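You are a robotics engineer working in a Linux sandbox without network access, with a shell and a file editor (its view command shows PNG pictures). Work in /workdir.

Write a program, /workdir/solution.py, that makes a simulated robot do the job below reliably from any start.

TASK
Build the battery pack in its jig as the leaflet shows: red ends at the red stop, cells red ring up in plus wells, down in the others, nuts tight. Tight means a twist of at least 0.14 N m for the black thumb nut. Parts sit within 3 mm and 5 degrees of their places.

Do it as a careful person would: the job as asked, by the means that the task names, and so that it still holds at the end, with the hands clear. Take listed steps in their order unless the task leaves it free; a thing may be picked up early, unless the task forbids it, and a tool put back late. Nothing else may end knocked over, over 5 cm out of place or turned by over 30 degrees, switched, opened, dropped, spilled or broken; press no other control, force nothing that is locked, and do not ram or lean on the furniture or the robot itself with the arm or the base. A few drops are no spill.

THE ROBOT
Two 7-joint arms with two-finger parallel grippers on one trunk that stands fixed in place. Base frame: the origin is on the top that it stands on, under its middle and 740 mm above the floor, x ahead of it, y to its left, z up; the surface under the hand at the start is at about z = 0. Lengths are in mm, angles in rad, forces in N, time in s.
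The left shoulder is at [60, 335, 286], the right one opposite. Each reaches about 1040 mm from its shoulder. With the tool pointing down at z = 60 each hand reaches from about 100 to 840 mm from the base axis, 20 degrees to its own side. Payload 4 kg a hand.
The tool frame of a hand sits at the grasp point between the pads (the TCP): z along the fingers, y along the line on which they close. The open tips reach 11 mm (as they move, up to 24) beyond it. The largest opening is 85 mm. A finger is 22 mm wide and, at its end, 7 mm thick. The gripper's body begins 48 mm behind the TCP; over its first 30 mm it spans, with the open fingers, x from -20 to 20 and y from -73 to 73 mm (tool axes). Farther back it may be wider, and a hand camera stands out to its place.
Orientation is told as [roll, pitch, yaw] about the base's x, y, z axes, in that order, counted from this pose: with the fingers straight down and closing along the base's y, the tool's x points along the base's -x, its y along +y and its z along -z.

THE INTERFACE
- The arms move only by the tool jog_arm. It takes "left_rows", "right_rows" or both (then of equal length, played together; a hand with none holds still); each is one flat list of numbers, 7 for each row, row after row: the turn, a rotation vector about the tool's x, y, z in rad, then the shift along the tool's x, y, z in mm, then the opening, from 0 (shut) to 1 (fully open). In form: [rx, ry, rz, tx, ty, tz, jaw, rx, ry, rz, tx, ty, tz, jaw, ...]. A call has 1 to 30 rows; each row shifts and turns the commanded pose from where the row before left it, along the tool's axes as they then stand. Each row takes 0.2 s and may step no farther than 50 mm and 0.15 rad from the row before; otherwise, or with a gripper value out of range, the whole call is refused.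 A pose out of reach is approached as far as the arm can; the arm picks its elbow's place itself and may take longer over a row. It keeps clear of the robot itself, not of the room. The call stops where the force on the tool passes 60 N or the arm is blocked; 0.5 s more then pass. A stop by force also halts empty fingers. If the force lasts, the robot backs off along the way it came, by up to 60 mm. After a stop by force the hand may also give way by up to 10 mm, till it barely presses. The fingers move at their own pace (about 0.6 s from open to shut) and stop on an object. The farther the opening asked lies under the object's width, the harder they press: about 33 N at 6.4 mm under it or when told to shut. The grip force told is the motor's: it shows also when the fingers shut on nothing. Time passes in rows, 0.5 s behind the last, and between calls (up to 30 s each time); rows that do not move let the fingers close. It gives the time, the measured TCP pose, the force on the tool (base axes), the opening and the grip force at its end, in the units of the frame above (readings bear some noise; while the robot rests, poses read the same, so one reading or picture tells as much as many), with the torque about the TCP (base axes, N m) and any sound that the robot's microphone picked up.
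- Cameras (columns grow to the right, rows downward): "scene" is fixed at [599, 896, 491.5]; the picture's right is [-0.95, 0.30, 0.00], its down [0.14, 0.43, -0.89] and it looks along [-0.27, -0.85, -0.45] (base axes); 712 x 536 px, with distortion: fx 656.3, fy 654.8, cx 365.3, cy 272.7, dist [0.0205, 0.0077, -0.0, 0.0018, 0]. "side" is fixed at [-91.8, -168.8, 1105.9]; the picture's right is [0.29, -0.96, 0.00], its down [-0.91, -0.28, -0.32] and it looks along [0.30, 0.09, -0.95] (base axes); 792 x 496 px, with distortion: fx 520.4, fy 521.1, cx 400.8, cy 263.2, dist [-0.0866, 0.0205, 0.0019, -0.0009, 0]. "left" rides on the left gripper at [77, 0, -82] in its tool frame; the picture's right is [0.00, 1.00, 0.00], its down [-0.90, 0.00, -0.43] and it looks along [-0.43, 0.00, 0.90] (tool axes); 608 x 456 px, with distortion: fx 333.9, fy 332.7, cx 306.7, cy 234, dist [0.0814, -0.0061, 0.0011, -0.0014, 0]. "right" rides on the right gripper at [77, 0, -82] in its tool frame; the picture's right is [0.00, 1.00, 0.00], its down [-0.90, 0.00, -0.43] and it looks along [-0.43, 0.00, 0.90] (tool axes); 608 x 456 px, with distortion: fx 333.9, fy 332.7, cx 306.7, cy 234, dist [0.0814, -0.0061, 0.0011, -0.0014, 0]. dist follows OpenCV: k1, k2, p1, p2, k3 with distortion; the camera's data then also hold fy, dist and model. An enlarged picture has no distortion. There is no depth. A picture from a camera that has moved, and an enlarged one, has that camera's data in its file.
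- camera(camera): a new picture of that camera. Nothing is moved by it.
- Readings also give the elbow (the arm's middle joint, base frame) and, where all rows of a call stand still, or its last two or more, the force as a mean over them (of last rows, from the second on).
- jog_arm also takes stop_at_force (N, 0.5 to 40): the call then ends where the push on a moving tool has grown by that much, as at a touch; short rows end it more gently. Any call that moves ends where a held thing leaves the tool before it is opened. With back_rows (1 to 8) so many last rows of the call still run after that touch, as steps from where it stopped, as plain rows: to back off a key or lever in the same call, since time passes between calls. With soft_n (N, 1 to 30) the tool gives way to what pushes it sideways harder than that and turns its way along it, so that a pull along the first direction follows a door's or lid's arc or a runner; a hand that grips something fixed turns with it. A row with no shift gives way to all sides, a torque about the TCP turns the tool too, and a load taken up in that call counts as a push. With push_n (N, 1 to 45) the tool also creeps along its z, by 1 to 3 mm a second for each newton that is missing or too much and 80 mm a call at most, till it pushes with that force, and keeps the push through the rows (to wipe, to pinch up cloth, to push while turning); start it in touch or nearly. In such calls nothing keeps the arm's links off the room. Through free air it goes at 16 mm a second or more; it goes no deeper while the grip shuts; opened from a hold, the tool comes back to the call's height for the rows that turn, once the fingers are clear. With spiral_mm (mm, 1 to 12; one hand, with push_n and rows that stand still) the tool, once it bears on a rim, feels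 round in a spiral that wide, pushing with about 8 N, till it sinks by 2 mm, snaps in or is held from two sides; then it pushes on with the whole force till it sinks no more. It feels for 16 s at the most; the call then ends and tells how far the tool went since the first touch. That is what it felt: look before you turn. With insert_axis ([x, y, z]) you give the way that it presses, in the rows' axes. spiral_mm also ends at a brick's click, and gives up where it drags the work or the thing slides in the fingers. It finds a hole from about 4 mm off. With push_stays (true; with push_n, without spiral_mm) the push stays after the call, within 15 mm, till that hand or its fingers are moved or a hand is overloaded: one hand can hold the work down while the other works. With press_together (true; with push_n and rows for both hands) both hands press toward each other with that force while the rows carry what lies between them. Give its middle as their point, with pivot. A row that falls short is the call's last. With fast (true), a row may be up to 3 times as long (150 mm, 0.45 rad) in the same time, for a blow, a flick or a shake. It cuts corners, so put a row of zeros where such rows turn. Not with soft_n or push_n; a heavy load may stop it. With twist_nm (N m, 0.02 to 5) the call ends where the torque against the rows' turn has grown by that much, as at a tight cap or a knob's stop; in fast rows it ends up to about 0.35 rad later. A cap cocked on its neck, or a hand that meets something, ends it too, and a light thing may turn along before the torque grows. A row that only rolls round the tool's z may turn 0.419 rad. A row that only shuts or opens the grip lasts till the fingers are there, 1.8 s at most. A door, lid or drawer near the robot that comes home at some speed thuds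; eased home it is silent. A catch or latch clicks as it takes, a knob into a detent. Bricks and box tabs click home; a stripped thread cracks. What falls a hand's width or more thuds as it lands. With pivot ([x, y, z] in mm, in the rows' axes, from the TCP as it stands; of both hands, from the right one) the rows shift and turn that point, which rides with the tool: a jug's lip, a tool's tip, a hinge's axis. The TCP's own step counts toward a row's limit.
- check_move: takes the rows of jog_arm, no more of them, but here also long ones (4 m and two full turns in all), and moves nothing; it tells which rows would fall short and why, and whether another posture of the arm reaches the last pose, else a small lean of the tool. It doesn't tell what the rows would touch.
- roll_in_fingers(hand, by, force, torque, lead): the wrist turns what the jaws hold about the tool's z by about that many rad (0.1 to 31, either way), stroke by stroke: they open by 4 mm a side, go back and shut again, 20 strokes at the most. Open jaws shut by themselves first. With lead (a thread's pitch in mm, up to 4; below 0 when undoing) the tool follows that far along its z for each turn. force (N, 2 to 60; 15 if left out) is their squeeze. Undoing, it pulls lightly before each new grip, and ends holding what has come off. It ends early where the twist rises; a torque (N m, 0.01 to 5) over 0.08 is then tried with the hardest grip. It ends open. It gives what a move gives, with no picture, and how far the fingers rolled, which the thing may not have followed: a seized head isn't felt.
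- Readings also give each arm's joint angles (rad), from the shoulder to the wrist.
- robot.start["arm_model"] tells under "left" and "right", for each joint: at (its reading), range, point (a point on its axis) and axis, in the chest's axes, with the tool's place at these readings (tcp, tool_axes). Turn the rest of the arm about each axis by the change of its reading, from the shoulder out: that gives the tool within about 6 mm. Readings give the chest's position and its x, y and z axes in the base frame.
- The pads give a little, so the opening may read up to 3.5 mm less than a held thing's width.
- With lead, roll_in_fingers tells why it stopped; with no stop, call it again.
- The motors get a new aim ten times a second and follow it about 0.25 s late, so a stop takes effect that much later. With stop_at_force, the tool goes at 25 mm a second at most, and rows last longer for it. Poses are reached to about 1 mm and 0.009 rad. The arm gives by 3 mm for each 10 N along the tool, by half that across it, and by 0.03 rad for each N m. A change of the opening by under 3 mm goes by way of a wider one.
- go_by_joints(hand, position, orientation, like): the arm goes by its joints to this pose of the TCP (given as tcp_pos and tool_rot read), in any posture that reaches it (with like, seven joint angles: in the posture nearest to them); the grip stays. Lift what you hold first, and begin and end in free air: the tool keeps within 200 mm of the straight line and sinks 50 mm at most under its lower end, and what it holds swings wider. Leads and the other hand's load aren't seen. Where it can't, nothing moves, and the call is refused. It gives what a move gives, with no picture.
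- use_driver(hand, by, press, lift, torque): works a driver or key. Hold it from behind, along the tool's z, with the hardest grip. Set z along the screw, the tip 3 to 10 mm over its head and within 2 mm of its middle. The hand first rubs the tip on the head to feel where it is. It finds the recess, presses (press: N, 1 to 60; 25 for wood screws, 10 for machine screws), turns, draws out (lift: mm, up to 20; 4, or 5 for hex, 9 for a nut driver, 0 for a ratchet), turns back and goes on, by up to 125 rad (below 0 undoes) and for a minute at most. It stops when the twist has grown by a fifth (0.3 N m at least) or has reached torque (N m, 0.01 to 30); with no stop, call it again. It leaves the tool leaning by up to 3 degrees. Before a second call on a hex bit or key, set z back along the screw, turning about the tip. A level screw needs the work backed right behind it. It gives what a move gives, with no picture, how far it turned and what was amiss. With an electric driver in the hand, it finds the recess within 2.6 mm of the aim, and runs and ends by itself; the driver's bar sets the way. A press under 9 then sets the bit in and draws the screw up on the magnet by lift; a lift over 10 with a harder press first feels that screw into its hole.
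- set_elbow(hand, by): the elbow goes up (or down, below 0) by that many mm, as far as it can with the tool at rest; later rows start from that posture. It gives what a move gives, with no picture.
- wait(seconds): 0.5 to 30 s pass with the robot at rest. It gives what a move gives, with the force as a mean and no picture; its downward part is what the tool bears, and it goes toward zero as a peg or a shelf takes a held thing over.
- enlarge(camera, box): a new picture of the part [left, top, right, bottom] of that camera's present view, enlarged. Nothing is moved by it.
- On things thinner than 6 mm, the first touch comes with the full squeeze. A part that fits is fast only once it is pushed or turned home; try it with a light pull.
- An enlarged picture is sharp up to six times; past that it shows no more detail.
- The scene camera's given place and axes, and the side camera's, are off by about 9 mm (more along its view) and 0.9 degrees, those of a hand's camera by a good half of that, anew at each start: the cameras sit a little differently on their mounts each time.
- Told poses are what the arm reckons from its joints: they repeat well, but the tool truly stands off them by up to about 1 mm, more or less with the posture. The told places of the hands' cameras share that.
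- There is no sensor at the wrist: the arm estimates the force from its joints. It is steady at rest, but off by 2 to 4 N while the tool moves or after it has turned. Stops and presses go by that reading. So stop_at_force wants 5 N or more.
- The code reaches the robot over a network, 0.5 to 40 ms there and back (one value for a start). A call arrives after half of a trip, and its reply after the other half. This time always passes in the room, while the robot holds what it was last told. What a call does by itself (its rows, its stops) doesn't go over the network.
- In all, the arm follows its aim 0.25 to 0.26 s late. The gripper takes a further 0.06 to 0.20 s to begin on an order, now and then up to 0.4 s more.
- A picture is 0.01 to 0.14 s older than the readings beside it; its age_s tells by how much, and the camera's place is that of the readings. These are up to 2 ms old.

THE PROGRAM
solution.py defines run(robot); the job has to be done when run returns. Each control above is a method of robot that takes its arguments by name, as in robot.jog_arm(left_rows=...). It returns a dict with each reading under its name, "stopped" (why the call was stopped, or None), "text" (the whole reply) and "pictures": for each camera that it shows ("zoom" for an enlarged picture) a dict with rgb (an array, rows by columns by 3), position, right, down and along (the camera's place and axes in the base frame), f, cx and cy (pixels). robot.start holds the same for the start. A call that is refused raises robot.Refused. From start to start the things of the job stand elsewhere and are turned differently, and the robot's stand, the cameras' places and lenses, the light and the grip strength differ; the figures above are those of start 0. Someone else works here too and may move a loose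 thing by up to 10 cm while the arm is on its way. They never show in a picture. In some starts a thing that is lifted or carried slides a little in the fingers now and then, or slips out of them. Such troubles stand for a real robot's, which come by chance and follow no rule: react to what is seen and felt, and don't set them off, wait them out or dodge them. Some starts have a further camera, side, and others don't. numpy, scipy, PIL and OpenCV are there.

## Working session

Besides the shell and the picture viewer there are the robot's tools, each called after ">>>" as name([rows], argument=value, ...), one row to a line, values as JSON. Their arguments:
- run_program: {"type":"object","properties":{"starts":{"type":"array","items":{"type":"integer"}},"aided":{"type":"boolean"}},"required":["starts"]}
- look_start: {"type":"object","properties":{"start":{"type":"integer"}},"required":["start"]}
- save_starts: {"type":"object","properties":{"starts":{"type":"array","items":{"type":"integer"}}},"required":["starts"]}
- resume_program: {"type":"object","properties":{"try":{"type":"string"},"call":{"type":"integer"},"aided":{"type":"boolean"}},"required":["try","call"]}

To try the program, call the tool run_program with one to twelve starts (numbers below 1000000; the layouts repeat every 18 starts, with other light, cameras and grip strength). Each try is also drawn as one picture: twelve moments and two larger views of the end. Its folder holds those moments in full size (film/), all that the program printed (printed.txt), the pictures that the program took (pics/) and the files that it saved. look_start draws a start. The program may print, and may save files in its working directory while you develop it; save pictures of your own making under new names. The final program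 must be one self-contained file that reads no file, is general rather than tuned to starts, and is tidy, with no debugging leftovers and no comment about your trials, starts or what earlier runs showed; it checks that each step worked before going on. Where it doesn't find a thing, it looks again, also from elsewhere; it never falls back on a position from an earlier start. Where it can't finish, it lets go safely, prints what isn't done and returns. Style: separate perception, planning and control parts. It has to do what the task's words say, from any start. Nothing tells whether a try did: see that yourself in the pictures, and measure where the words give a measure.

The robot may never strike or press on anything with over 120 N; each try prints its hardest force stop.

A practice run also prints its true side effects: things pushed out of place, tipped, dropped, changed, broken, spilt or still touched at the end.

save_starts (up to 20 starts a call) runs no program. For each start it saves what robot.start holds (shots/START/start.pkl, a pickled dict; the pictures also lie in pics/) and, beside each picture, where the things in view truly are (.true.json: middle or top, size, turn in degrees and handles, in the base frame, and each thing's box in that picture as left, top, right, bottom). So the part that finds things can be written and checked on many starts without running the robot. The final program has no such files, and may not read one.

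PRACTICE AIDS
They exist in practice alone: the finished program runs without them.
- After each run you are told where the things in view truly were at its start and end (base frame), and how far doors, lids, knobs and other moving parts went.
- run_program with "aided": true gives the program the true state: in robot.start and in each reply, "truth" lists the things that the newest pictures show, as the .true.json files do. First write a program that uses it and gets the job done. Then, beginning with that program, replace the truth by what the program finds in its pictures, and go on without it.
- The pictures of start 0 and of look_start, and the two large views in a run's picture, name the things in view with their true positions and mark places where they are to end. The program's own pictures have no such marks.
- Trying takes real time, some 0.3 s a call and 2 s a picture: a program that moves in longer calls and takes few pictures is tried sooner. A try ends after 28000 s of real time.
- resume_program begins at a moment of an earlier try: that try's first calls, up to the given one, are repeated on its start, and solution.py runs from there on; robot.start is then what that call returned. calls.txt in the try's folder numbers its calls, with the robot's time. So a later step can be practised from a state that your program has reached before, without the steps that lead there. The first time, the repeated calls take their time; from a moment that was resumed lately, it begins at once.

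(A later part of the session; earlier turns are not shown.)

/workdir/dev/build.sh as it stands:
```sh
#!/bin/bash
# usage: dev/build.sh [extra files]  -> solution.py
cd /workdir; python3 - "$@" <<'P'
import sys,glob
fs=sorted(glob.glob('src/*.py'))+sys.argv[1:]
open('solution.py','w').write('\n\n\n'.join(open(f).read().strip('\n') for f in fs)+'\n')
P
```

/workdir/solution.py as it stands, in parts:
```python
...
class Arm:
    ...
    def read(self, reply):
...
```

```bash
cd /workdir && sed -n 1,427p src/50_planning.py
```

```text
# =============================================================================
# Planning: postures, clearance, routes, viewpoints and ways to handle a part
# =============================================================================

CLUTTER_TOP = 125.0          # no part reaches this high, wherever it may have been moved to
MAX_LEAN = 0.86              # of the tool from the vertical, near the table
NEAR = 55.0                  # the last stretch to a part, along which the hand goes straight
BODY_MARGIN = 6.0            # more room round the robot's own body, short of which it stops by itself


def lean_of(tools):
    return arc(-tools[..., 2, 2])


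def above(tools, heights, slanted=False):
    """Poses over tool poses, such that the way down passes between the pads: upright, or along the fingers."""
    upright = unit(Z - tools[..., 2, 1:2] * tools[..., :3, 1])
    along = tools[..., :3, 2] / np.minimum(tools[..., 2, 2:3], -0.5)
    result = tools.copy()
    result[..., :3, 3] += np.where(np.asarray(slanted)[..., None], along, upright) * np.asarray(heights)[..., None]
    return result


class Chain:
    """An arm's kinematics. At zero readings it points up, its joints turning about z and y by turns."""
    SWIVELS = np.array([0.0, 0.35, -0.35, 0.75, -0.75, 1.15, -1.15])

    def __init__(self, model, chest):
        self.low, self.high = np.array(model["range"], float).T
        points, axes = carry(chest, model["point"]), unit(model["axis"]) @ chest[:3, :3].T
        tool = chest @ pose(Rotation.from_matrix(np.transpose(model["tool_axes"])).as_matrix(), model["tcp"])
        for j in reversed(range(7)):
            back = shift(points[j]) @ turn(axes[j], -model["at"][j]) @ shift(-points[j])
            points[j + 1:], axes[j + 1:] = carry(back, points[j + 1:]), axes[j + 1:] @ back[:3, :3].T
            tool = back @ tool
        self.signs = np.sign(axes.sum(1))
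        self.points, self.tool = np.vstack([points, tool[:3, 3]]), tool[:3, :3]
        self.shoulder = np.r_[points[0, :2], points[1, 2]]

    def forward(self, joints):
        """Elbows, wrists and tool poses for joint angles (last axis)."""
        angles = np.asarray(joints) * self.signs
        rotation, places = np.eye(3), [self.points[0]]
        for j, link in enumerate(np.diff(self.points, axis=0)):
            rotation = rotation @ spins(2 - j % 2, angles[..., j])
            places.append(places[-1] + rotation @ link)
        tools = np.zeros(angles.shape[:-1] + (4, 4))
        tools[..., :3, :3], tools[..., :3, 3], tools[..., 3, 3] = rotation @ self.tool, places[7], 1
        return places[3], places[5], tools

    def solve(self, tools):
        """Joint angles of several postures for each tool pose, and how strained each is (inf: impossible)."""
        upper, fore = np.diff(self.points[[1, 3, 5], 2])
        out, back = self.points[2, 1] - self.points[0, 1], self.points[5, 1] - self.points[2, 1]
        wrists = tools[:, :3, 3] - tools[:, :3, 2] * (self.points[7, 2] - self.points[5, 2]) - self.shoulder
        level, rise = np.hypot(wrists[:, :1], wrists[:, 1:2]), wrists[:, 2:]
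        swivel = np.broadcast_to(self.SWIVELS, (len(tools), len(self.SWIVELS)))
        aside = 0.0
        for _ in range(3):
            squares = level ** 2 + rise ** 2 - upper ** 2 - fore ** 2 - back ** 2 - out ** 2 - 2 * out * aside
            elbow = arc(squares / (2 * upper * fore) + 0 * swivel)
            aside = fore * np.sin(elbow) * np.sin(swivel) + back * np.cos(swivel)
        ahead = fore * np.sin(elbow) * np.cos(swivel) - back * np.sin(swivel)
        skew = np.arcsin(np.clip((aside + out) / level, -1, 1))
        first = wrap(np.arctan2(wrists[:, 1:2], wrists[:, :1]) - skew)
        second = np.arctan2(level * np.cos(skew), rise) - np.arctan2(ahead, upper + fore * np.cos(elbow))
        forearm = spins(2, first) @ spins(1, second) @ spins(2, swivel) @ spins(1, elbow)
        rest = np.swapaxes(forearm, -1, -2) @ tools[:, None, :3, :3] @ self.tool.T
        joints = self.signs * np.stack([first, second, swivel, elbow, np.arctan2(rest[..., 1, 2], rest[..., 0, 2]),
                                        arc(rest[..., 2, 2]),
                                        np.arctan2(rest[..., 2, 1], -rest[..., 2, 0])], -1)
        joints = np.concatenate([joints, wrap(joints * [1, 1, 1, 1, 1, -1, 1] + [0, 0, 0, 0, PI, 0, PI])], 1)
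        slack = np.minimum(joints - self.low, self.high - joints) - [0.2, 0.1, 0.2, 0.04, 0.2, 0.05, 0.2]
        slack[..., 3] = np.minimum(slack[..., 3], joints[..., 3] - 0.25)
        strain = (np.abs(joints) @ [0.1, 0, 0.7, 0, 0.25, 0, 0.03] + 2 * np.maximum(0.3 - slack, 0).sum(-1)
                  + 4 * np.maximum(0.4 - np.abs(joints[..., 5]), 0))
        possible = (slack > 0).all(-1) & np.tile(np.abs(skew) < 1.2, 2)
        return joints, np.where(possible, strain, np.inf)

    def solids(self, joints, opening):
        elbow, wrist, tool = self.forward(joints)
        links = [(self.shoulder, elbow, 55), (elbow, wrist, 50), (wrist, carry(tool, -195 * Z), 46)]
        return placed(tool, hand_solids(opening)) + [rod(a - 40 * unit(b - a), b + 5 * unit(b - a), radius, WHITE)
                                                     for a, b, radius in links]

    def column(self, swell=0.0):
        x, y, z = self.shoulder
        return [peg(x, y, (0, z + 50), 48 + swell, WHITE), box((x - 64 - swell, x), (y - 24, y + 24), (0, 110), WHITE)]


@dataclass
class Reach:
    """How an arm comes to a tool pose: by joints to a hover, then along straight lines by way of near."""
    arm: "Arm"
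    tool: np.ndarray
    near: np.ndarray
    hover: np.ndarray
    postures: np.ndarray             # from the tool pose up to the hover
    opening: float
    cost: float = 0.0


@dataclass
class Pick:
    thing: "Thing"
    twin: np.ndarray
    grip: Grip
    slanted: bool
    posture: int
    reach: Reach = None


@dataclass
class Handover:
    """Where the giver holds a part out, and how the taker comes to its grip."""
    give: Reach
    take: Reach
    grip: Grip


class Planner:
    def __init__(self, world, arms):
        self.world, self.arms = world, arms
        self.whim, self.random, self.tried = 0.0, np.random.default_rng(0), []

    def cheapest(self, costs, attempt, patience):
        """Tries the candidates in order of their least cost, and returns the best result.
        After setbacks a whim shuffles the order, so that another way is tried."""
        costs = costs + self.whim * self.random.random(len(costs))
        best = None
        for index in np.argsort(costs)[:patience]:
            if not costs[index] < (best[0] - 0.15 if best else np.inf):
                break
            found = attempt(index)
            if found and (not best or costs[index] + found[0] < best[0]):
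                best = costs[index] + found[0], found[1]

    def other(self, arm):
        return next(a for a in self.arms if a is not arm)

    def fixtures(self):
        return CAMERA_MAST + [solid for arm in self.arms for solid in arm.chain.column()]

    def scenery(self, without=(), extra=()):
        columns = [solid for arm in self.arms for solid in arm.chain.column(BODY_MARGIN)]
        hollows = [s for thing in self.world.standing(without) for s in placed(thing.pose, HOLLOWS.get(thing.kind, []))]
        return Shape([s for s in self.world.solids(without) if not s.mark] + hollows + CAMERA_MAST + columns + [*extra])

    # ---- clearance ----

    def clearance(self, arm, joints, opening, scenery, load=None, floor=0.0):
        """For each posture, the room to spare around the arm, its hand and the points of its load."""
        probes, wants = hand_probes(round(opening))
        if load is not None:
            probes, wants = np.vstack([probes, load]), np.r_[wants, np.zeros(len(load))]
        wants = np.r_[wants, np.full(17, 62.0)]
        result = []
        for elbow, wrist, tool in zip(*arm.chain.forward(np.reshape(joints, (-1, 7)))):
            hand = carry(tool, probes)
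            limbs = np.vstack([np.linspace(arm.chain.shoulder, elbow, 10)[4:], np.linspace(elbow, wrist, 8)[1:],
                               np.linspace(wrist, carry(tool, -190 * Z), 5)[1:]])
            points = np.vstack([hand, limbs])
            gaps = np.r_[scenery.distance(hand, 45.0), scenery.distance(limbs, 100.0)]
            gaps = np.minimum(gaps, np.minimum(points[:, 2] - floor, self.world.inside(points)))
            result.append((gaps - wants).min())
        return np.array(result)

    def postures(self, arm, tools, hovers):
        """The cost of each posture for going from hovers to tool poses; hovers that lie too far
        out are drawn in, and poses that have been tried in this step cost more."""
        (low, low_strain), (high, high_strain) = arm.chain.solve(tools), arm.chain.solve(hovers)
        hovers = hovers.copy()
        for _ in range(3):
            far = np.isfinite(low_strain).any(1) & np.isinf(low_strain + high_strain).all(1)
            if far.any():
                hovers[far, :3, 3] += 40 * unit((arm.chain.shoulder - hovers[far, :3, 3]) * [1, 1, 0])
                high[far], high_strain[far] = arm.chain.solve(hovers[far])
        costs = (low_strain + high_strain) / 2 + 0.06 * np.abs(high - arm.joints).sum(-1)
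        for old in (reach.tool for reach in self.tried if reach.arm is arm):
            costs[(np.linalg.norm(tools[:, :3, 3] - old[:3, 3], axis=1) < 12)
                  & ((tools[:, :3, :3] * old[:3, :3]).sum((1, 2)) > 1 + 2 * math.cos(0.2))] += 0.8
        return hovers, low, np.where(np.abs(high - low).max(-1) < 1.1, costs, np.inf)

    def reach(self, arm, tool, near, hover, posture, opening):
        """The way through these poses in one of the arm's postures, or None where it can't be followed."""
        poses = [moved(tool, between(tool, near) * share) for share in (0.02, 0.17, 0.4, 0.7)]
        poses += [moved(near, between(near, hover) * share) for share in (0, 0.33, 0.67, 1)]
        joints, strain = arm.chain.solve(np.array(poses))
        return Reach(arm, tool, near, hover, joints[:, posture], opening) if strain[:, posture].max() < np.inf else None

    def room(self, reach, scenery):
        """The room along a reach, or None where the hand would bump."""
        if self.clearance(reach.arm, reach.postures[0], reach.opening, scenery)[0] < 0.1:
            return None
        rooms = self.clearance(reach.arm, reach.postures[1:], reach.opening, scenery)
        return rooms.min() if rooms.min() > 1.0 and rooms[-1] > 6 else None

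    def lifts(self, reach, kind, grip, scenery):
        """Whether a held part has room on the upper part of a reach."""
        points = np.vstack([carry(tool @ inv(grip.pose), kind.skin)
                            for tool in reach.arm.chain.forward(reach.postures[5:])[2]])
        return scenery.distance(points).min() > 1.0

    def crowds(self, arm, postures):
        """Whether the other arm stands too near to these postures."""
        other = Shape(self.other(arm).solids())
        return self.clearance(arm, postures, FULL_OPENING, other, arm.load(), -99.0).min() < 35

    # ---- routes ----

    def home(self, arm):
        """A folded posture, high and as far to the arm's own side as the room allows."""
        side = np.sign(arm.chain.shoulder[1])
        bearings = side * np.radians(np.arange(80, -41, -10))
        tools = np.array([shift(arm.chain.shoulder * [1, 1, 0] + 330 * ray_of(b) + 400 * Z)
                          @ turn(Z, b + PI) @ pose(DOWN) for b in bearings])
        joints = arm.chain.solve(tools)[0][:, 0]
        rooms = self.clearance(arm, joints, FULL_OPENING, self.scenery())
        return joints[np.argmax(np.minimum(rooms, 25))]

    def route(self, arm, goal, thorough=False):
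        """Postures to pass on the way to goal, or None."""
        scenery = self.scenery(extra=self.other(arm).solids() + self.other(arm).cargo())
        start, load, floor = arm.joints, arm.load(), self.world.floor
        ends = [min(8.0, room - 1.5) for room in self.clearance(arm, [start, goal], arm.opening, scenery, load, floor)]

        def clear(a, b):
            places = arm.chain.forward(np.linspace(a, b, 8))[2]
            travel = sum(norm(between(p, q) * np.repeat((1, 150), 3)) for p, q in itertools.pairwise(places))
            shares = np.linspace(0, 1, int(travel / 30) + 3)
            for share in shares[np.argsort(np.abs(shares - 0.5))]:
                wanted = min([8.0] + [room for end, room in zip((start, goal), ends)
                                      for tip, gone in ((a, share), (b, 1 - share))
                                      if tip is end and gone * travel < 120 - 6 * min(room, 0)])
                if self.clearance(arm, a + share * (b - a), arm.opening, scenery, load, floor)[0] < wanted:
                    return False
            return True

        def raised(joints, height):
            tool = arm.chain.forward(joints)[2]
            inward = unit((arm.chain.shoulder - tool[:3, 3]) * [1, 1, 0])
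            for pull in (0, 60, 140):
                options, strain = arm.chain.solve((shift(height * Z + pull * inward) @ tool)[None])
                change = np.where(np.isfinite(strain[0]), np.abs(options[0] - joints).max(1), np.inf)
                if change.min() < 1.3:
                    return options[0, change.argmin()]
            return joints

        middles = [[], [(start + goal) / 2]] + [[np.r_[share * start[0] + (1 - share) * goal[0], arm.home[1:6],
                                                       (start[6] + goal[6]) / 2]] for share in (0.5, 1, 0)]
        for middle, height in itertools.product(middles, (0, 50, 130, 240)):
            vias = [raised(via, height) for via in middle if height or len(middle) == 1]
            for ways in ([vias], [vias, [raised(start, height)] + vias + [raised(goal, height)]])[height > 0]:
                if all(clear(a, b) for a, b in itertools.pairwise([start] + ways + [goal])):
                    return ways + [goal]
        return self.explore(arm, goal, clear) if thorough else None

    def explore(self, arm, goal, clear):
        """A route through random postures, grown from both of its ends."""
        trees = [[(arm.joints, [arm.joints])], [(goal, [goal])]]
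        for attempt in range(500):
            growing, waiting = trees[attempt % 2], trees[1 - attempt % 2]
            blend = self.random.dirichlet((1, 1, 1)) @ [arm.joints, goal, np.r_[goal[0], arm.home[1:]]]
            aim = np.clip(blend + self.random.normal(size=7) * [0.6, 0.35, 0.3, 0.5, 0.5, 0.5, 0.4],
                          arm.chain.low + 0.25, arm.chain.high - 0.25)
            node, path = min(growing, key=lambda entry: norm(entry[0] - aim))
            step = node + (aim - node) * min(1.0, 0.8 / norm(aim - node))
            if step[3] > 0.3 and clear(node, step):
                growing.append((step, path + [step]))
                node, rest = min(waiting, key=lambda entry: norm(entry[0] - step))
                if clear(step, node):
                    ways = (path + [step] + rest[::-1])[::1 - 2 * (attempt % 2)]
                    for k in reversed(range(1, len(ways) - 1)):
                        if clear(ways[k - 1], ways[k + 1]):
                            del ways[k]
                    return ways[1:]
        return None

    # ---- looking ----

    def lookout(self, spots, least):
        """An arm and its joint angles for a picture from high up of at least so many spots, or None."""
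        options = []
        for arm in self.arms:
            bearings = np.sign(arm.chain.shoulder[1]) * np.radians(np.arange(-90, 136, 15))
            tools = []
            for bearing, radius, yaw, pitch in itertools.product(
                    bearings, (280, 410, 540), (PI, PI / 2, -PI / 2), (0, 0.45, 0.85)):
                rotation = (turn(Z, bearing + yaw) @ turn(Y, pitch))[:3, :3] @ DOWN
                eye = arm.chain.shoulder * [1, 1, 0] + radius * ray_of(bearing) + 470 * Z
                tools.append(pose(rotation, eye - rotation @ CAMERA[:3, 3]))
            joints, strain = arm.chain.solve(np.array(tools))
            effort = 0.1 * strain + 0.05 * np.abs(joints - arm.joints).sum(-1)
            options += [(arm, tool, angles[cost.argmin()], cost.min())
                        for tool, angles, cost in zip(tools, joints, effort) if cost.min() < np.inf]
        counts = np.array([in_sight(tool @ CAMERA, spots).sum() for _, tool, _, _ in options])
        sceneries = {arm: self.scenery(extra=self.other(arm).parked()) for arm in self.arms}
        screens = [s for t in self.world.things if t.kind in TALL for s in placed(t.pose, t.kind.solids)]

        def attempt(index):
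            arm, tool, joints, _ = options[index]
            if self.clearance(arm, joints, FULL_OPENING, sceneries[arm], None, 285.0)[0] < 12:
                return None
            screen = Shape(screens + self.fixtures() + arm.chain.solids(joints, FULL_OPENING)
                           + self.other(arm).solids())
            count = in_sight(tool @ CAMERA, spots, screen).sum()
            return count >= least and (math.log(counts[index] / count), (arm, joints))

        costs = np.array([option[3] for option in options]) - np.log(np.maximum(counts, 1))
        return self.cheapest(np.where(counts >= least, costs, np.inf), attempt, 400)

    def viewpoint(self, arms, targets, ranges, slant=0.3, unlike=(), across=(), extra=(), without=(), need=0.7):
        """An arm and its joint angles for a good look at targets: from about slant off the
        vertical, from another side than the lines of sight in unlike, and square to the lines in across."""
        focus = targets.mean(0)
        sight = unit(Z - 0.33 * X)
        tools, costs = [], []
        for yaw, pitch, (rank, distance) in itertools.product(
                np.arange(12) * PI / 6, (0.3, 0, -0.3, -0.6, -0.85, 0.65, 0.95, 1.25), enumerate(ranges)):
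            rotation = (turn(Z, yaw) @ turn(Y, pitch))[:3, :3] @ DOWN
            way = rotation @ sight
            tools.append(pose(rotation, focus - way * distance - rotation @ CAMERA[:3, 3]))
            costs.append(0.5 * rank + 2 * abs(arc(-way[2]) - slant) + sum(5 * (way @ line) ** 2 for line in across)
                         + sum(5 * max(0, 0.75 - arc(way @ old)) for old in unlike))
        tools = np.array(tools)
        solved = [arm.chain.solve(tools) for arm in arms]
        totals = np.array([np.array(costs)[:, None] + 0.5 * strain + 0.12 * np.abs(joints - arm.joints).sum(-1)
                           for arm, (joints, strain) in zip(arms, solved)])
        sceneries = [self.scenery(extra=list(extra) or self.other(arm).parked()) for arm in arms]
        screen = self.scenery(without, extra)

        def attempt(index):
            a, t = divmod(index, len(tools))
            arm, joints = arms[a], solved[a][0][t, totals[a, t].argmin()]
            eye = carry(tools[t], CAMERA[:3, 3])
            seen = (screen.cast(eye, unit(targets - eye))[0] > np.linalg.norm(targets - eye, axis=1) - 8).mean()
            if seen < need or self.clearance(arm, joints, FULL_OPENING, sceneries[a], None, self.world.floor) < 10:
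                return None
            ways = self.route(arm, joints) if extra else [joints]
            return ways and (2 * (1 - seen) + 0.2 * (len(ways) - 1), (arm, joints))

        return self.cheapest(totals.min(2).ravel(), attempt, 250)

    # ---- handling ----

    def put(self, arm, grip, slot, without=()):
        """How an arm with that grip brings a part upright to its slot, or None."""
        kind, seat = slot.kind, self.world.seat(slot)
        tools = seat @ np.array(kind.twins) @ grip.pose
        if lean_of(tools[0]) > (0.12 if kind is NUT else 0.62):
            return None
        rise = CLUTTER_TOP + 20 - carry(seat, kind.skin)[:, 2].min()
        hovers, low, costs = self.postures(arm, tools, shift(0, 0, max(rise, slot.entry + 30)) @ tools)
        costs += 1.5 * np.abs(tools[:, :3, 1] @ seat[:3, 0])[:, None]
        if kind is NUT:
            costs += 0.4 * np.abs(low[..., 6])
        scenery = self.scenery(without, self.other(arm).parked())

        def attempt(t):
            reach = self.reach(arm, tools[t], shift(0, 0, slot.entry + 22) @ tools[t], hovers[t], costs[t].argmin(),
                               grip.width + 8)
            room = reach and self.room(reach, scenery)
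            twinned = Grip(kind.twins[t] @ grip.pose, grip.width)
            return room and self.lifts(reach, kind, twinned, scenery) and (0.05 * max(0, 8 - room), reach)

        return self.cheapest(costs.min(1), attempt, 12)

    def handover(self, giver, grip, slot, without=()):
        """How the other arm takes a part over in a grip that suits its slot, or None."""
        kind, seat, taker = slot.kind, self.world.seat(slot), self.other(giver)
        giving = Shape(placed(grip.pose, hand_solids(grip.width) + hand_solids(grip.width + 14)))
        options = []
        for wanted in (g for g in kind.grips if lean_of(seat @ g.pose) < 0.01):
            probes, wants = hand_probes(round(wanted.width + 20))
            for twin in kind.twins[::3] if kind.round else kind.twins:
                taking = twin @ wanted.pose
                if all((giving.distance(carry(taking @ shift(-back * Z), probes)) - wants).min() > 3
                       for back in (0, 20, 45)):
                    options.append((wanted.cost + abs(taking[:3, 1] @ grip.pose[:3, 1]), taking, wanted))
        options.sort(key=lambda option: option[0])
        options = [o for o in options[:4] if self.put(taker, Grip(o[1], o[2].width), slot, without)]
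        if not options:
            return None

        toward = np.sign(giver.chain.shoulder[1]) * PI / 2
        turns = [turn(Z, toward + swerve) @ turn(Y, PI / 2 + dip) @ turn(Z, roll) for swerve, dip, roll in
                 itertools.product((0, -0.5, 0.5), (0, 0.5, 0.9, 1.3), np.arange(8) * PI / 4)]
        places = [np.array(p, float) for p in itertools.product((260, 340, 420, 500), (0, -110, 110), (215, 280, 350))]
        places = sorted(places, key=lambda p: p[2] / 150 + abs(p[1]) / 300
                        + 0.02 * max(0, 130 - norm((p - seat[:3, 3])[:2])))
        scenery = self.scenery(without)
        for place in places:
            takes = np.array([shift(place) @ t for t in turns for _ in options])
            gives = takes @ np.array([inv(taking) @ grip.pose for _ in turns for _, taking, _ in options])
            hovers, _, costs = self.postures(taker, takes, takes @ shift(-70 * Z))
            aways, _, strain = self.postures(giver, gives, gives @ shift(-70 * Z))
            totals = costs.min(1) + strain.min(1) + np.tile([o[0] for o in options], len(turns))

            def attempt(t):
                _, taking, wanted = options[t % len(options)]
                take = self.reach(taker, takes[t], takes[t] @ shift(-40 * Z), hovers[t], costs[t].argmin(),
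                                  wanted.width + 20)
                give = self.reach(giver, gives[t], gives[t] @ shift(-40 * Z), aways[t], strain[t].argmin(),
                                  grip.width + 16)
                if not (take and give):
                    return None
                limbs = giver.chain.solids(give.postures[0], grip.width)[-3:]
                rooms = (self.clearance(reach.arm, reach.postures[::7], FULL_OPENING, shape, None, CLUTTER_TOP).min()
                         for reach, shape in ((give, scenery), (take, scenery), (take, Shape(limbs))))
                return all(room > 15 for room in rooms) and (0, Handover(give, take, Grip(taking, wanted.width)))

            found = self.cheapest(np.where(totals < 5, totals, np.inf), attempt, 15)
            if found:
                return found
        return None

    def best_rest(self, kind, grip):
        """The most nearly upright rest that a part in that grip can be set down in: its rank, which
        side is up, and by how much the part must lean so that the tool does not."""
        ups = [Z] + [twin[:3, :3] @ up for up in kind.ups[1:] for twin in kind.twins]
        for up in sorted(ups, key=lambda u: (-round(u[2]), u @ grip.pose[:3, 2])):
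            excess = arc(-up @ grip.pose[:3, 2]) - MAX_LEAN
            if excess < (0.3 if kind in (LINK, NUT) else 0):
                return 1 - round(up[2]), up, max(excess, 0)
        return 3, None, None
```

```bash
cd /workdir && sed -n 498,600p src/50_planning.py; cat tmp/dry_out.txt
```

```text
        if not len(keep):
            return None
        leaning = keep[(lean_of(tools[keep]) > 0.4) & (kind.size < 50)]
        keep, slanted = np.r_[keep, leaning], np.arange(len(keep) + len(leaning)) >= len(keep)
        tools, pairs = tools[keep], [pairs[i] for i in keep]
        heights = np.maximum(CLUTTER_TOP + 15 - np.clip(thing.skin[:, 2].min(), 0, lowest[keep]), NEAR + 30)
        solved = [self.postures(arm, tools, above(tools, heights, slanted)) for arm in self.arms]
        plain = np.array([grip.cost + prices[grip] for _, grip in pairs]) + 2 * np.abs(tools[:, 2, 1]) + 0.7 * slanted
        totals = np.array([costs.min(1) + plain for _, _, costs in solved])
        sceneries = [(self.scenery(extra=self.other(arm).parked()), self.scenery([thing])) for arm in self.arms]
        verdicts = {}

        def attempt(index):
            a, t = divmod(index, len(tools))
            arm, (hovers, _, costs), (twin, grip) = self.arms[a], solved[a], pairs[t]
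            if not verdicts.get((a, grip), True):
                return None
            pick = Pick(thing, twin, grip, slanted[t], costs[t].argmin())
            reach = pick.reach = self.grasp(arm, pick, hovers[t], sceneries[a])
            if reach and (a, grip) not in verdicts:
                verdicts[a, grip] = bool(leads_on(arm, grip))
            if reach and verdicts[a, grip]:
                extra, reach.cost = reach.cost, reach.cost + totals[a, t]
                return extra, pick
            return None

        return self.cheapest(totals.ravel(), attempt, 400)

    # ---- choosing ----

    def pick_to_put(self, thing, slot):
        def price(grip):
            lean = lean_of(self.world.seat(slot) @ grip.pose)
            return 3 * lean if lean < 0.62 else None

        return self.pick(thing, price, lambda arm, grip: self.put(arm, grip, slot, [thing]))

    def pick_to_hand_over(self, thing, slot):
        return self.pick(thing, lambda grip: 0, lambda arm, grip: self.handover(arm, grip, slot, [thing]))

    def pick_to_set_down(self, thing, _slot=None):
        def price(grip):
            rank, up, excess = self.best_rest(thing.kind, grip)
            return None if up is None else 4 * rank + 3 * excess

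        return self.pick(thing, price, lambda arm, grip: self.set_down(arm, thing.kind, grip, [thing]))

    def supply(self, things, slot):
        """The best pick toward filling a slot: straight to it, by way of the other hand, or by way of the table."""
        ways = [self.pick_to_put] + [self.pick_to_hand_over] * (slot.kind not in (LINK, NUT)) + [self.pick_to_set_down]
        for way in ways:
            picks = [pick for thing in things if (pick := way(thing, slot))]
            if picks:
                return min(picks, key=lambda pick: pick.reach.cost)
        return None

    def in_the_way(self, slot):
        """Loose parts that lie where the pack is built, or that it would shut in."""
        pack = Thing(Kind("pack", [PACK], OTHER), self.world.of(JIG)[0].pose)
        gaps = {thing: pack.kind.shape.distance(carry(inv(pack.pose), thing.skin), 120.0).min()
                for thing in self.world.loose()}
        found = [thing for thing, gap in gaps.items() if gap < 25]
        if slot.kind is CASE and not found:
            near = [t for t, gap in gaps.items() if gap < 100 and t.kind is not CASE]
            self.world.things.append(pack)
            found = [t for t in near if not self.pick(t, lambda grip: 0 if grip.cost < 1.3 else None, lambda *_: True)]
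            self.world.things.remove(pack)
        return sorted(found, key=lambda thing: (thing.kind is slot.kind, -thing.middle[2]))

    def neighbours(self, things):
        """Loose parts that may keep a hand from things, the nearest first."""
        gaps = {other: min(other.kind.shape.distance(carry(inv(other.pose), t.skin), 100.0).min() for t in things
                           if t is not other) for other in self.world.loose() if [other] != things}
        return sorted((other for other, gap in gaps.items() if gap < 90), key=gaps.get)
```

```bash
cd /workdir && sleep 200; while pgrep -f dev/dry.py >/dev/null; do sleep 5; done; cat tmp/dry_out.txt
```

```text
 1 0 DONE 17s case:r > cell:l > cell:l > cell:l > cell:l H > cell:l H > cell:r H > frame:l > link:l > link:l > link:l/17 >/30 board:l > cover:l > nut:r > nut:r > T T {'supply': 5, 'route': 5, 'swing': 297, 'handover': 6}
 1 1 DONE 37s frame:l DOWN cell:l/36 DOWN/45 case:l > cell:l > cell:l > cell:l > cell:l H > cell:l H > cell:l H > frame:r > link:l > link:r > link:r/17 > board:l > cover:l > nut:r/30 DOWN/29 nut:r > nut:r/30 DOWN/29 nut:l > T T {'grasp': 7, 'set_down': 7, 'route': 10, 'swing': 346, 'supply': 15, 'viewpoint': 8, 'handover': 9}
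 1 2 DONE 29s case:r > cell:r > cell:l > cell:l > cell:l H > cell:r H > cell:l H > frame:r > link:l > link:l > link:r/23 >/15 board:l > cover:l > nut:r > nut:r/29 DOWN/29 nut:r > T T {'grasp': 6, 'supply': 10, 'route': 11, 'swing': 358, 'viewpoint': 9}
 1 3 DONE 26s case:r > cell:l > cell:l > cell:l > cell:l H > cell:r H > cell:l/14 H > frame:r > link:l > link:r > link:l/44 DOWN/45 link:r > board:l > cover:l > nut:r > nut:r/15 DOWN/14 nut:r > T T {'grasp': 4, 'supply': 8, 'route': 11, 'swing': 347, 'viewpoint': 10}
 1 4 DONE 27s case:l > cell:l > cell:l > cell:l > cell:l H > cell:l H > cell:l H > frame:r > link:l > link:r/14 >/15 link:l/30!14 >/30 board:l > cover:r > nut:r > nut:l/14 DOWN/14 nut:l > T T {'supply': 9, 'route': 10, 'swing': 329, 'viewpoint': 10, 'handover': 8}
 1 5 DONE 164s case:l/12 >/15 cell:l > cell:l > cell:r > cell:r/14 H > cell:r/14 H > cell:r/14 H > frame:l/14 >/15 link:l > link:r/11 > link:r/29 >/30 board:l/15 >/14 cover:r > nut:l > nut:l > T T {'put': 5, 'supply': 142, 'route': 6, 'swing': 360, 'handover': 151}
 1 6 DONE 106s frame:r DOWN case:r > cell:r > cell:r > cell:l > cell:l H > cell:r DOWN cell:l H > cell:r/15 RRT3 H > frame:l > link:l > link:l > link:l > board:r > cover:r > nut:r/29 DOWN/29 nut:r > nut:r/29!14 DOWN/29 nut:r > T T {'grasp': 13, 'set_down': 23, 'route': 7, 'swing': 386, 'supply': 62, 'handover': 58}
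 1 7 DONE 17s link:l DOWN case:r > cell:l > cell:l > cell:l > cell:l H > cell:l H > cell:l H > frame:r > link:r > link:r > link:r > board:l > cover:l > nut:r > nut:r > T T {'route': 6, 'swing': 344, 'supply': 4}
 1 8 DONE 24s case:r > cell:l > cell:l > cell:l > cell:r H > cell:r H > cell:l H > frame:l > link:l > link:r > link:r > board:l > cover:l > nut:r > nut:l/44 DOWN/45 nut:r > T T {'supply': 9, 'route': 6, 'swing': 335, 'viewpoint': 5, 'handover': 8}
 1 9 DONE 33s frame:l DOWN case:r > cell:l > cell:l > cell:l > cell:l H > cell:l H > cell:l H > frame:r > link:l > link:l > link:l/45 DOWN/45 link:l/29 DOWN/49 link:l > board:l > cover:l > nut:l > nut:r/30 DOWN/29 nut:r > T T {'grasp': 6, 'set_down': 5, 'route': 8, 'swing': 378, 'supply': 12, 'viewpoint': 6, 'handover': 9}
 1 10 DONE 30s link:l DOWN case:l > cell:l > cell:l > cell:l > cell:l H > cell:r H > cell:l H > frame:l > link:l > link:l > link:l > board:l > cover:r > nut:r > nut:l/15 DOWN/14 nut:l > T T {'grasp': 9, 'route': 8, 'swing': 296, 'supply': 13, 'viewpoint': 7, 'handover': 6}
 1 11 DONE 38s frame:l DOWN case:r > cell:r > cell:r > cell:r > cell:l H > cell:r H > cell:l H > frame:r > link:r/14 >/14 link:l/14 >/15 link:r/29 >/30 board:r!9 > cover:r > nut:r > nut:l > T T {'grasp': 6, 'route': 8, 'swing': 344, 'supply': 16, 'viewpoint': 7, 'handover': 17}
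 1 12 DONE 26s link:r/15 DOWN/14 case:r > cell:l > cell:l > cell:l > cell:l H > cell:l H > cell:l/14 H > frame:r > link:r > link:l > link:l/14 >/15 board:l > cover:l > nut:r > nut:r/15 DOWN/14 nut:r > T T {'grasp': 6, 'set_down': 5, 'route': 5, 'swing': 296, 'supply': 10, 'viewpoint': 4, 'handover': 5}
 1 13 DONE 27s link:r DOWN case:l > cell:l > cell:l > cell:l > cell:l H > cell:l H > cell:r/15 H > frame:r > link:r > link:l > link:l > board:l > cover:l > nut:r/14 DOWN/14 nut:r > nut:l/29 DOWN/29 nut:r/29 DOWN/49 nut:r > T T {'grasp': 6, 'set_down': 5, 'route': 5, 'swing': 409, 'supply': 11, 'handover': 6}
 1 14 DONE 32s cell:l DOWN case:l > cell:l > cell:l > cell:l > cell:l H > cell:l H > cell:r H > frame:r > link:l > link:l > link:r/14 >/15 board:l RRT2 > cover:l > nut:l > nut:l/29 DOWN/29 nut:r > T T {'route': 12, 'swing': 394, 'supply': 10, 'viewpoint': 9, 'handover': 11}
 1 15 DONE 30s link:l DOWN case:l > cell:l > cell:l > cell:l > cell:l H > cell:l H > cell:r H > frame:l/16 > link:l > link:r > link:r > board:l > cover:l/17 >/14 nut:r/30 RRT2 DOWN/29 nut:r > nut:l/44 DOWN/45 nut:r > T T {'grasp': 5, 'set_down': 7, 'route': 9, 'swing': 363, 'supply': 11, 'viewpoint': 7, 'handover': 5}
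 1 16 DONE 35s frame:r DOWN case:r > cell:r > cell:l > cell:l > cell:l H > cell:l H > cell:l/15 H RRT2 > frame:r > link:l > link:l > link:l/14!14 >/14 board:l > cover:l > nut:l/15 > nut:l/14 DOWN/14 nut:l > T T {'route': 6, 'swing': 357, 'supply': 20, 'viewpoint': 5, 'handover': 18}
 1 17 DONE 25s case:r > cell:r > cell:r > cell:r > cell:l H > cell:r H > cell:l H > frame:r > link:l/14 >/14 link:l > link:l/30 DOWN/49 link:r > board:r > cover:r/13 >/14 nut:r > nut:l > T T {'supply': 8, 'route': 9, 'swing': 363, 'viewpoint': 7, 'handover': 8}
```

```bash
cd /workdir && dev/build.sh && wc -l solution.py && awk 'length>120{print FILENAME": "FNR": "length}' solution.py; python3 -m pyflakes solution.py 2>&1 | head; grep -n -i -E "open\(|pickle|truth|debug|start [0-9]|trial|earlier run|TODO|XXX|print\(" solution.py
python3 - <<'P'
import ast,re,collections
src=open('/workdir/solution.py').read()
t=ast.parse(src)
names=collections.Counter(re.findall(r'[A-Za-z_][A-Za-z_0-9]*',src))
defs=set()
for n in ast.walk(t):
    if isinstance(n,(ast.FunctionDef,ast.ClassDef)): defs.add(n.name)
    if isinstance(n,ast.Name) and isinstance(n.ctx,ast.Store): defs.add(n.id)
    if isinstance(n,ast.Attribute) and isinstance(n.ctx,ast.Store): defs.add(n.attr)
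    if isinstance(n,ast.arg): defs.add(n.arg)
print([d for d in sorted(defs) if names[d]==1])
P
ls dev/halt dev/resume dev/quick dev/fake dev/torq 2>&1
```

```text
2779 solution.py
python3.13: No module named pyflakes
1065:def trial_poses(kind, up, view, pixels, levels, random):
1112:    """For each batch of trial poses that shows promise, the pose near them that explains the views best."""
1124:    scores = [score(trials) for trials in batches]
1125:    for trials, values in zip(batches, scores):
1126:        if values.max() < max(map(np.max, scores)) - 0.35 and trials is not batches[0]:
1130:            if len(starts) < 4 and not any(kind.alike(trials[index], old, 25 + kind.size / 8, 0.5) for old in starts):
1131:                starts.append(trials[index])
1198:    batches = [trial_poses(kind, up, view, pixels, levels, random) for up in kind.ups]
2662:            print("The jig was not found.")
2671:                print(f"{self.undone()[0]}: {setback}")
2779:        print("Not done: " + "; ".join(undone) if undone else "The pack is built and both nuts are tight.")
['ANY_SIDE', '__post_init__', '_slot']
ls: cannot access 'dev/halt': No such file or directory
ls: cannot access 'dev/resume': No such file or directory
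ls: cannot access 'dev/quick': No such file or directory
ls: cannot access 'dev/fake': No such file or directory
ls: cannot access 'dev/torq': No such file or directory
```

```bash
cd /workdir && sed -i '/^ANY_SIDE = /d' src/20_shapes.py && dev/build.sh && python3 -c "import solution; print('ok')" && cp solution.py tmp/solution_clean_026.py && md5sum solution.py
```

```text
ok
3793624aeb86a2299c319f4d3e731a9f  solution.py
```

>>> run_program(starts=[65,77,78,87])

```text
start 65: the program ran to its end; ended at 2235 s after 1549 calls; force stops 0; side effects: none; picture: runs/026_start65/film.png
truly, at the start (base frame, mm): cell case middle [331.0, -581.0, 60.0], turned -70.0 degrees; white cell frame middle [301.0, -306.0, 16.0], turned 178.0 degrees; green balance board middle [195.0, -630.0, 23.0], turned 110.0 degrees; blue pack cover middle [167.0, -723.0, 16.0], turned 109.0 degrees; red-ringed cell middle [304.0, 133.0, 35.0], turned -28.0 degrees; red-ringed cell middle [351.0, -4.0, 41.0], turned -68.0 degrees; red-ringed cell middle [360.0, -116.0, 41.0], turned 25.0 degrees; red-ringed cell middle [546.0, 99.0, 35.0], turned -102.0 degrees; red-ringed cell middle [526.0, -93.0, 35.0], turned -139.0 degrees; red-ringed cell middle [476.0, -180.0, 35.0], turned -50.0 degrees; orange cell link middle [69.0, -221.0, 7.0], turned 75.0 degrees; orange cell link middle [228.0, -202.0, 7.0], turned 43.0 degrees; orange cell link middle [156.0, -281.0, 7.0], turned -149.0 degrees; black thumb nut middle [277.0, -5.0, 12.0], turned -117.0 degrees; black thumb nut middle [278.0, -251.0, 6.0], turned 120.0 degrees; leaflet middle [674.0, -258.0, 133.0], turned -92.0 degrees
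truly, at the end (base frame, mm): cell case middle [360.0, -310.0, 62.0], turned -90.0 degrees; white cell frame middle [360.0, -310.0, 77.0], turned -90.0 degrees; green balance board middle [360.0, -310.0, 101.0], turned -90.0 degrees; blue pack cover middle [361.0, -310.0, 99.0], turned -90.0 degrees; red-ringed cell middle [360.0, -247.0, 47.0], turned -142.0 degrees; red-ringed cell middle [360.0, -297.0, 47.0], turned -1.0 degrees; red-ringed cell middle [360.0, -322.0, 47.0], turned -12.0 degrees; red-ringed cell middle [361.0, -273.0, 47.0], turned -57.0 degrees; red-ringed cell middle [360.0, -347.0, 47.0], turned 53.0 degrees; red-ringed cell middle [360.0, -372.0, 47.0], turned -69.0 degrees; orange cell link middle [361.0, -259.0, 89.0], turned 90.0 degrees; orange cell link middle [360.0, -359.0, 89.0], turned -90.0 degrees; orange cell link middle [360.0, -309.0, 89.0], turned -91.0 degrees; black thumb nut middle [360.0, -394.0, 115.0], turned -79.0 degrees; black thumb nut middle [140.0, 19.0, 9.0], turned 150.0 degrees; pack parts holder middle [227.0, -618.0, 9.0], turned -70.0 degrees
a cell, ring down, in well 4: the cell slipped from the right hand
the nut at the white end: the thumb nut slipped from the left hand
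the nut at the white end: the thumb nut is not where it was
the nut at the white end: the thumb nut is not where it was
the nut at the white end: the thumb nut is not where it was
the nut at the white end: the thumb nut is not where it was
the nut at the white end: the thumb nut is not where it was
the nut at the white end: the thumb nut is not where it was
the nut at the white end: the thumb nut is not where it was
the nut at the white end: the thumb nut is not where it was
the nut at the white end: the thumb nut is not where it was
the nut at the white end: the thumb nut is not where it was
the nut at the white end: the thumb nut is not where it was
the nut at the white end: the thumb nut is not where it was
the nut at the white end: the thumb nut is not where it was
Not done: the nut at the white end; tightening the nut at the red end; tightening the nut at the white end

start 77: the program ran to its end; ended at 1874 s after 1011 calls; force stops 0; side effects: none; picture: runs/026_start77/film.png
truly, at the start (base frame, mm): cell case middle [832.0, 208.0, 59.0], turned 37.0 degrees; white cell frame middle [795.0, 83.0, 15.0], turned -5.0 degrees; green balance board middle [789.0, 11.0, 23.0], turned 175.0 degrees; blue pack cover middle [548.0, -97.0, 10.0], turned 175.0 degrees; red-ringed cell middle [128.0, 21.0, 41.0], turned 2.0 degrees; red-ringed cell middle [189.0, 1.0, 41.0], turned 16.0 degrees; red-ringed cell middle [269.0, -8.0, 41.0], turned -118.0 degrees; red-ringed cell middle [161.0, 167.0, 35.0], turned 54.0 degrees; red-ringed cell middle [170.0, 68.0, 41.0], turned 16.0 degrees; red-ringed cell middle [242.0, 194.0, 35.0], turned -107.0 degrees; orange cell link middle [70.0, 247.0, 7.0], turned -50.0 degrees; orange cell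 link middle [289.0, -171.0, 10.0], turned 127.0 degrees; orange cell link middle [550.0, 146.0, 7.0], turned 116.0 degrees; black thumb nut middle [113.0, -74.0, 12.0], turned -137.0 degrees; black thumb nut middle [206.0, -82.0, 12.0], turned 41.0 degrees; leaflet middle [503.0, 343.0, 133.0], turned 9.0 degrees
truly, at the end (base frame, mm): cell case middle [510.0, 60.0, 62.0], turned 0.0 degrees; white cell frame middle [510.0, 60.0, 77.0], turned 0.0 degrees; green balance board middle [511.0, 60.0, 101.0], turned 0.0 degrees; blue pack cover middle [511.0, 60.0, 99.0], turned 180.0 degrees; red-ringed cell middle [448.0, 60.0, 47.0], turned 0.0 degrees; red-ringed cell middle [523.0, 60.0, 47.0], turned 23.0 degrees; red-ringed cell middle [573.0, 60.0, 47.0], turned -111.0 degrees; red-ringed cell middle [548.0, 60.0, 47.0], turned -118.0 degrees; red-ringed cell middle [497.0, 60.0, 47.0], turned -24.0 degrees; red-ringed cell middle [473.0, 60.0, 47.0], turned -137.0 degrees; orange cell link middle [460.0, 60.0, 89.0], turned 179.0 degrees; orange cell link middle [511.0, 60.0, 89.0], turned 180.0 degrees; orange cell link middle [561.0, 60.0, 89.0], turned 0.0 degrees; black thumb nut middle [426.0, 60.0, 115.0], turned 11.0 degrees; black thumb nut middle [594.0, 60.0, 114.0], turned 97.0 degrees; leaflet middle [503.0, 343.0, 133.0], turned 9.0 degrees
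the case in the jig: the fingers met something on the way to the cell case
the case in the jig: the fingers met something on the way to the cell case
link 3: the cell link lies otherwise than it seemed
the balance board: the fingers met something on the way to the balance board
the nut at the red end: the fingers did not shut on the thumb nut
the nut at the red end: the thumb nut is not where it was
the nut at the white end: the thumb nut is not where it was
the nut at the white end: no thumb nut is to be seen
The pack is built and both nuts are tight.

start 78: the program ran to its end; ended at 1685 s after 917 calls; force stops 0; side effects: none; picture: runs/026_start78/film.png
truly, at the start (base frame, mm): cell case middle [685.0, -435.0, 59.0], turned -105.0 degrees; white cell frame middle [445.0, -217.0, 17.0], turned -131.0 degrees; green balance board middle [491.0, -478.0, 23.0], turned 117.0 degrees; blue pack cover middle [429.0, -607.0, 13.0], turned -63.0 degrees; red-ringed cell middle [78.0, 145.0, 35.0], turned 38.0 degrees; red-ringed cell middle [162.0, 2.0, 41.0], turned -33.0 degrees; red-ringed cell middle [237.0, -47.0, 41.0], turned -14.0 degrees; red-ringed cell middle [104.0, 179.0, 35.0], turned -25.0 degrees; red-ringed cell middle [312.0, 100.0, 41.0], turned -45.0 degrees; red-ringed cell middle [323.0, 48.0, 41.0], turned 47.0 degrees; orange cell link middle [198.0, -238.0, 7.0], turned 78.0 degrees; orange cell link middle [495.0, -60.0, 7.0], turned -129.0 degrees; orange cell link middle [351.0, 128.0, 11.0], turned 84.0 degrees; black thumb nut middle [68.0, 43.0, 6.0], turned 56.0 degrees; black thumb nut middle [116.0, -23.0, 12.0], turned -59.0 degrees; leaflet middle [642.0, 12.0, 133.0], turned -44.0 degrees
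truly, at the end (base frame, mm): cell case middle [403.0, -177.0, 62.0], turned -45.0 degrees; white cell frame middle [403.0, -177.0, 77.0], turned -45.0 degrees; green balance board middle [403.0, -177.0, 101.0], turned -45.0 degrees; blue pack cover middle [404.0, -177.0, 99.0], turned -45.0 degrees; red-ringed cell middle [359.0, -132.0, 47.0], turned -124.0 degrees; red-ringed cell middle [429.0, -203.0, 47.0], turned -131.0 degrees; red-ringed cell middle [447.0, -221.0, 47.0], turned -31.0 degrees; red-ringed cell middle [395.0, -168.0, 47.0], turned 117.0 degrees; red-ringed cell middle [377.0, -150.0, 47.0], turned -53.0 degrees; red-ringed cell middle [412.0, -186.0, 47.0], turned -51.0 degrees; orange cell link middle [369.0, -141.0, 89.0], turned 135.0 degrees; orange cell link middle [439.0, -212.0, 89.0], turned -45.0 degrees; orange cell link middle [404.0, -177.0, 89.0], turned -45.0 degrees; black thumb nut middle [344.0, -117.0, 115.0], turned -83.0 degrees; black thumb nut middle [462.0, -236.0, 114.0], turned 169.0 degrees; orange stock bin middle [219.0, 460.0, 35.0], turned -41.0 degrees
a cell, ring down, in well 4: the cell slipped from the right hand
link 3: the cell link lies otherwise than it seemed
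link 3: the cell link slipped from the left hand
The pack is built and both nuts are tight.

start 87: the program ran to its end; ended at 1827 s after 1035 calls; force stops 0; side effects: none; picture: runs/026_start87/film.png
truly, at the start (base frame, mm): cell case middle [425.0, -188.0, 60.0], turned -60.0 degrees; white cell frame middle [265.0, -16.0, 13.0], turned -38.0 degrees; green balance board middle [323.0, -237.0, 23.0], turned 98.0 degrees; blue pack cover middle [201.0, -258.0, 13.0], turned -99.0 degrees; red-ringed cell middle [468.0, 523.0, 35.0], turned 125.0 degrees; red-ringed cell middle [327.0, 324.0, 41.0], turned -150.0 degrees; red-ringed cell middle [413.0, 271.0, 41.0], turned 115.0 degrees; red-ringed cell middle [453.0, 471.0, 41.0], turned -27.0 degrees; red-ringed cell middle [547.0, 383.0, 10.0], turned -89.0 degrees; red-ringed cell middle [467.0, 199.0, 35.0], turned -164.0 degrees; orange cell link middle [419.0, 186.0, 7.0], turned 82.0 degrees; orange cell link middle [234.0, 279.0, 13.0], turned -86.0 degrees; orange cell link middle [213.0, 174.0, 7.0], turned -60.0 degrees; black thumb nut middle [102.0, 399.0, 6.0], turned 143.0 degrees; black thumb nut middle [132.0, 328.0, 6.0], turned 81.0 degrees; pack parts holder middle [357.0, -232.0, 9.0], turned -82.0 degrees
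truly, at the end (base frame, mm): cell case middle [360.0, 90.0, 62.0], turned -90.0 degrees; white cell frame middle [360.0, 90.0, 77.0], turned -90.0 degrees; green balance board middle [360.0, 90.0, 101.0], turned -90.0 degrees; blue pack cover middle [360.0, 90.0, 99.0], turned -90.0 degrees; red-ringed cell middle [360.0, 127.0, 47.0], turned -141.0 degrees; red-ringed cell middle [360.0, 53.0, 47.0], turned -36.0 degrees; red-ringed cell middle [360.0, 78.0, 47.0], turned 74.0 degrees; red-ringed cell middle [360.0, 152.0, 47.0], turned -144.0 degrees; red-ringed cell middle [360.0, 102.0, 47.0], turned 56.0 degrees; red-ringed cell middle [360.0, 28.0, 47.0], turned 91.0 degrees; orange cell link middle [360.0, 141.0, 89.0], turned 90.0 degrees; orange cell link middle [359.0, 41.0, 89.0], turned -90.0 degrees; orange cell link middle [360.0, 91.0, 89.0], turned -90.0 degrees; black thumb nut middle [360.0, 174.0, 115.0], turned -19.0 degrees; black thumb nut middle [360.0, 6.0, 115.0], turned -106.0 degrees; pack parts holder middle [357.0, -232.0, 9.0], turned -82.0 degrees
the case in the jig: the cell link lies otherwise than it seemed
the case in the jig: the cell case slipped from the right hand
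a cell, ring up, in well 5: the cell slipped from the left hand
a cell, ring down, in well 2: the cell slipped from the left hand
a cell, ring down, in well 6: the fingers did not shut on the cell
a cell, ring down, in well 6: the cell is not where it was
link 3: there is nowhere to put the cell link
link 3: there is nowhere to put the cell link
The pack is built and both nuts are tight.
```

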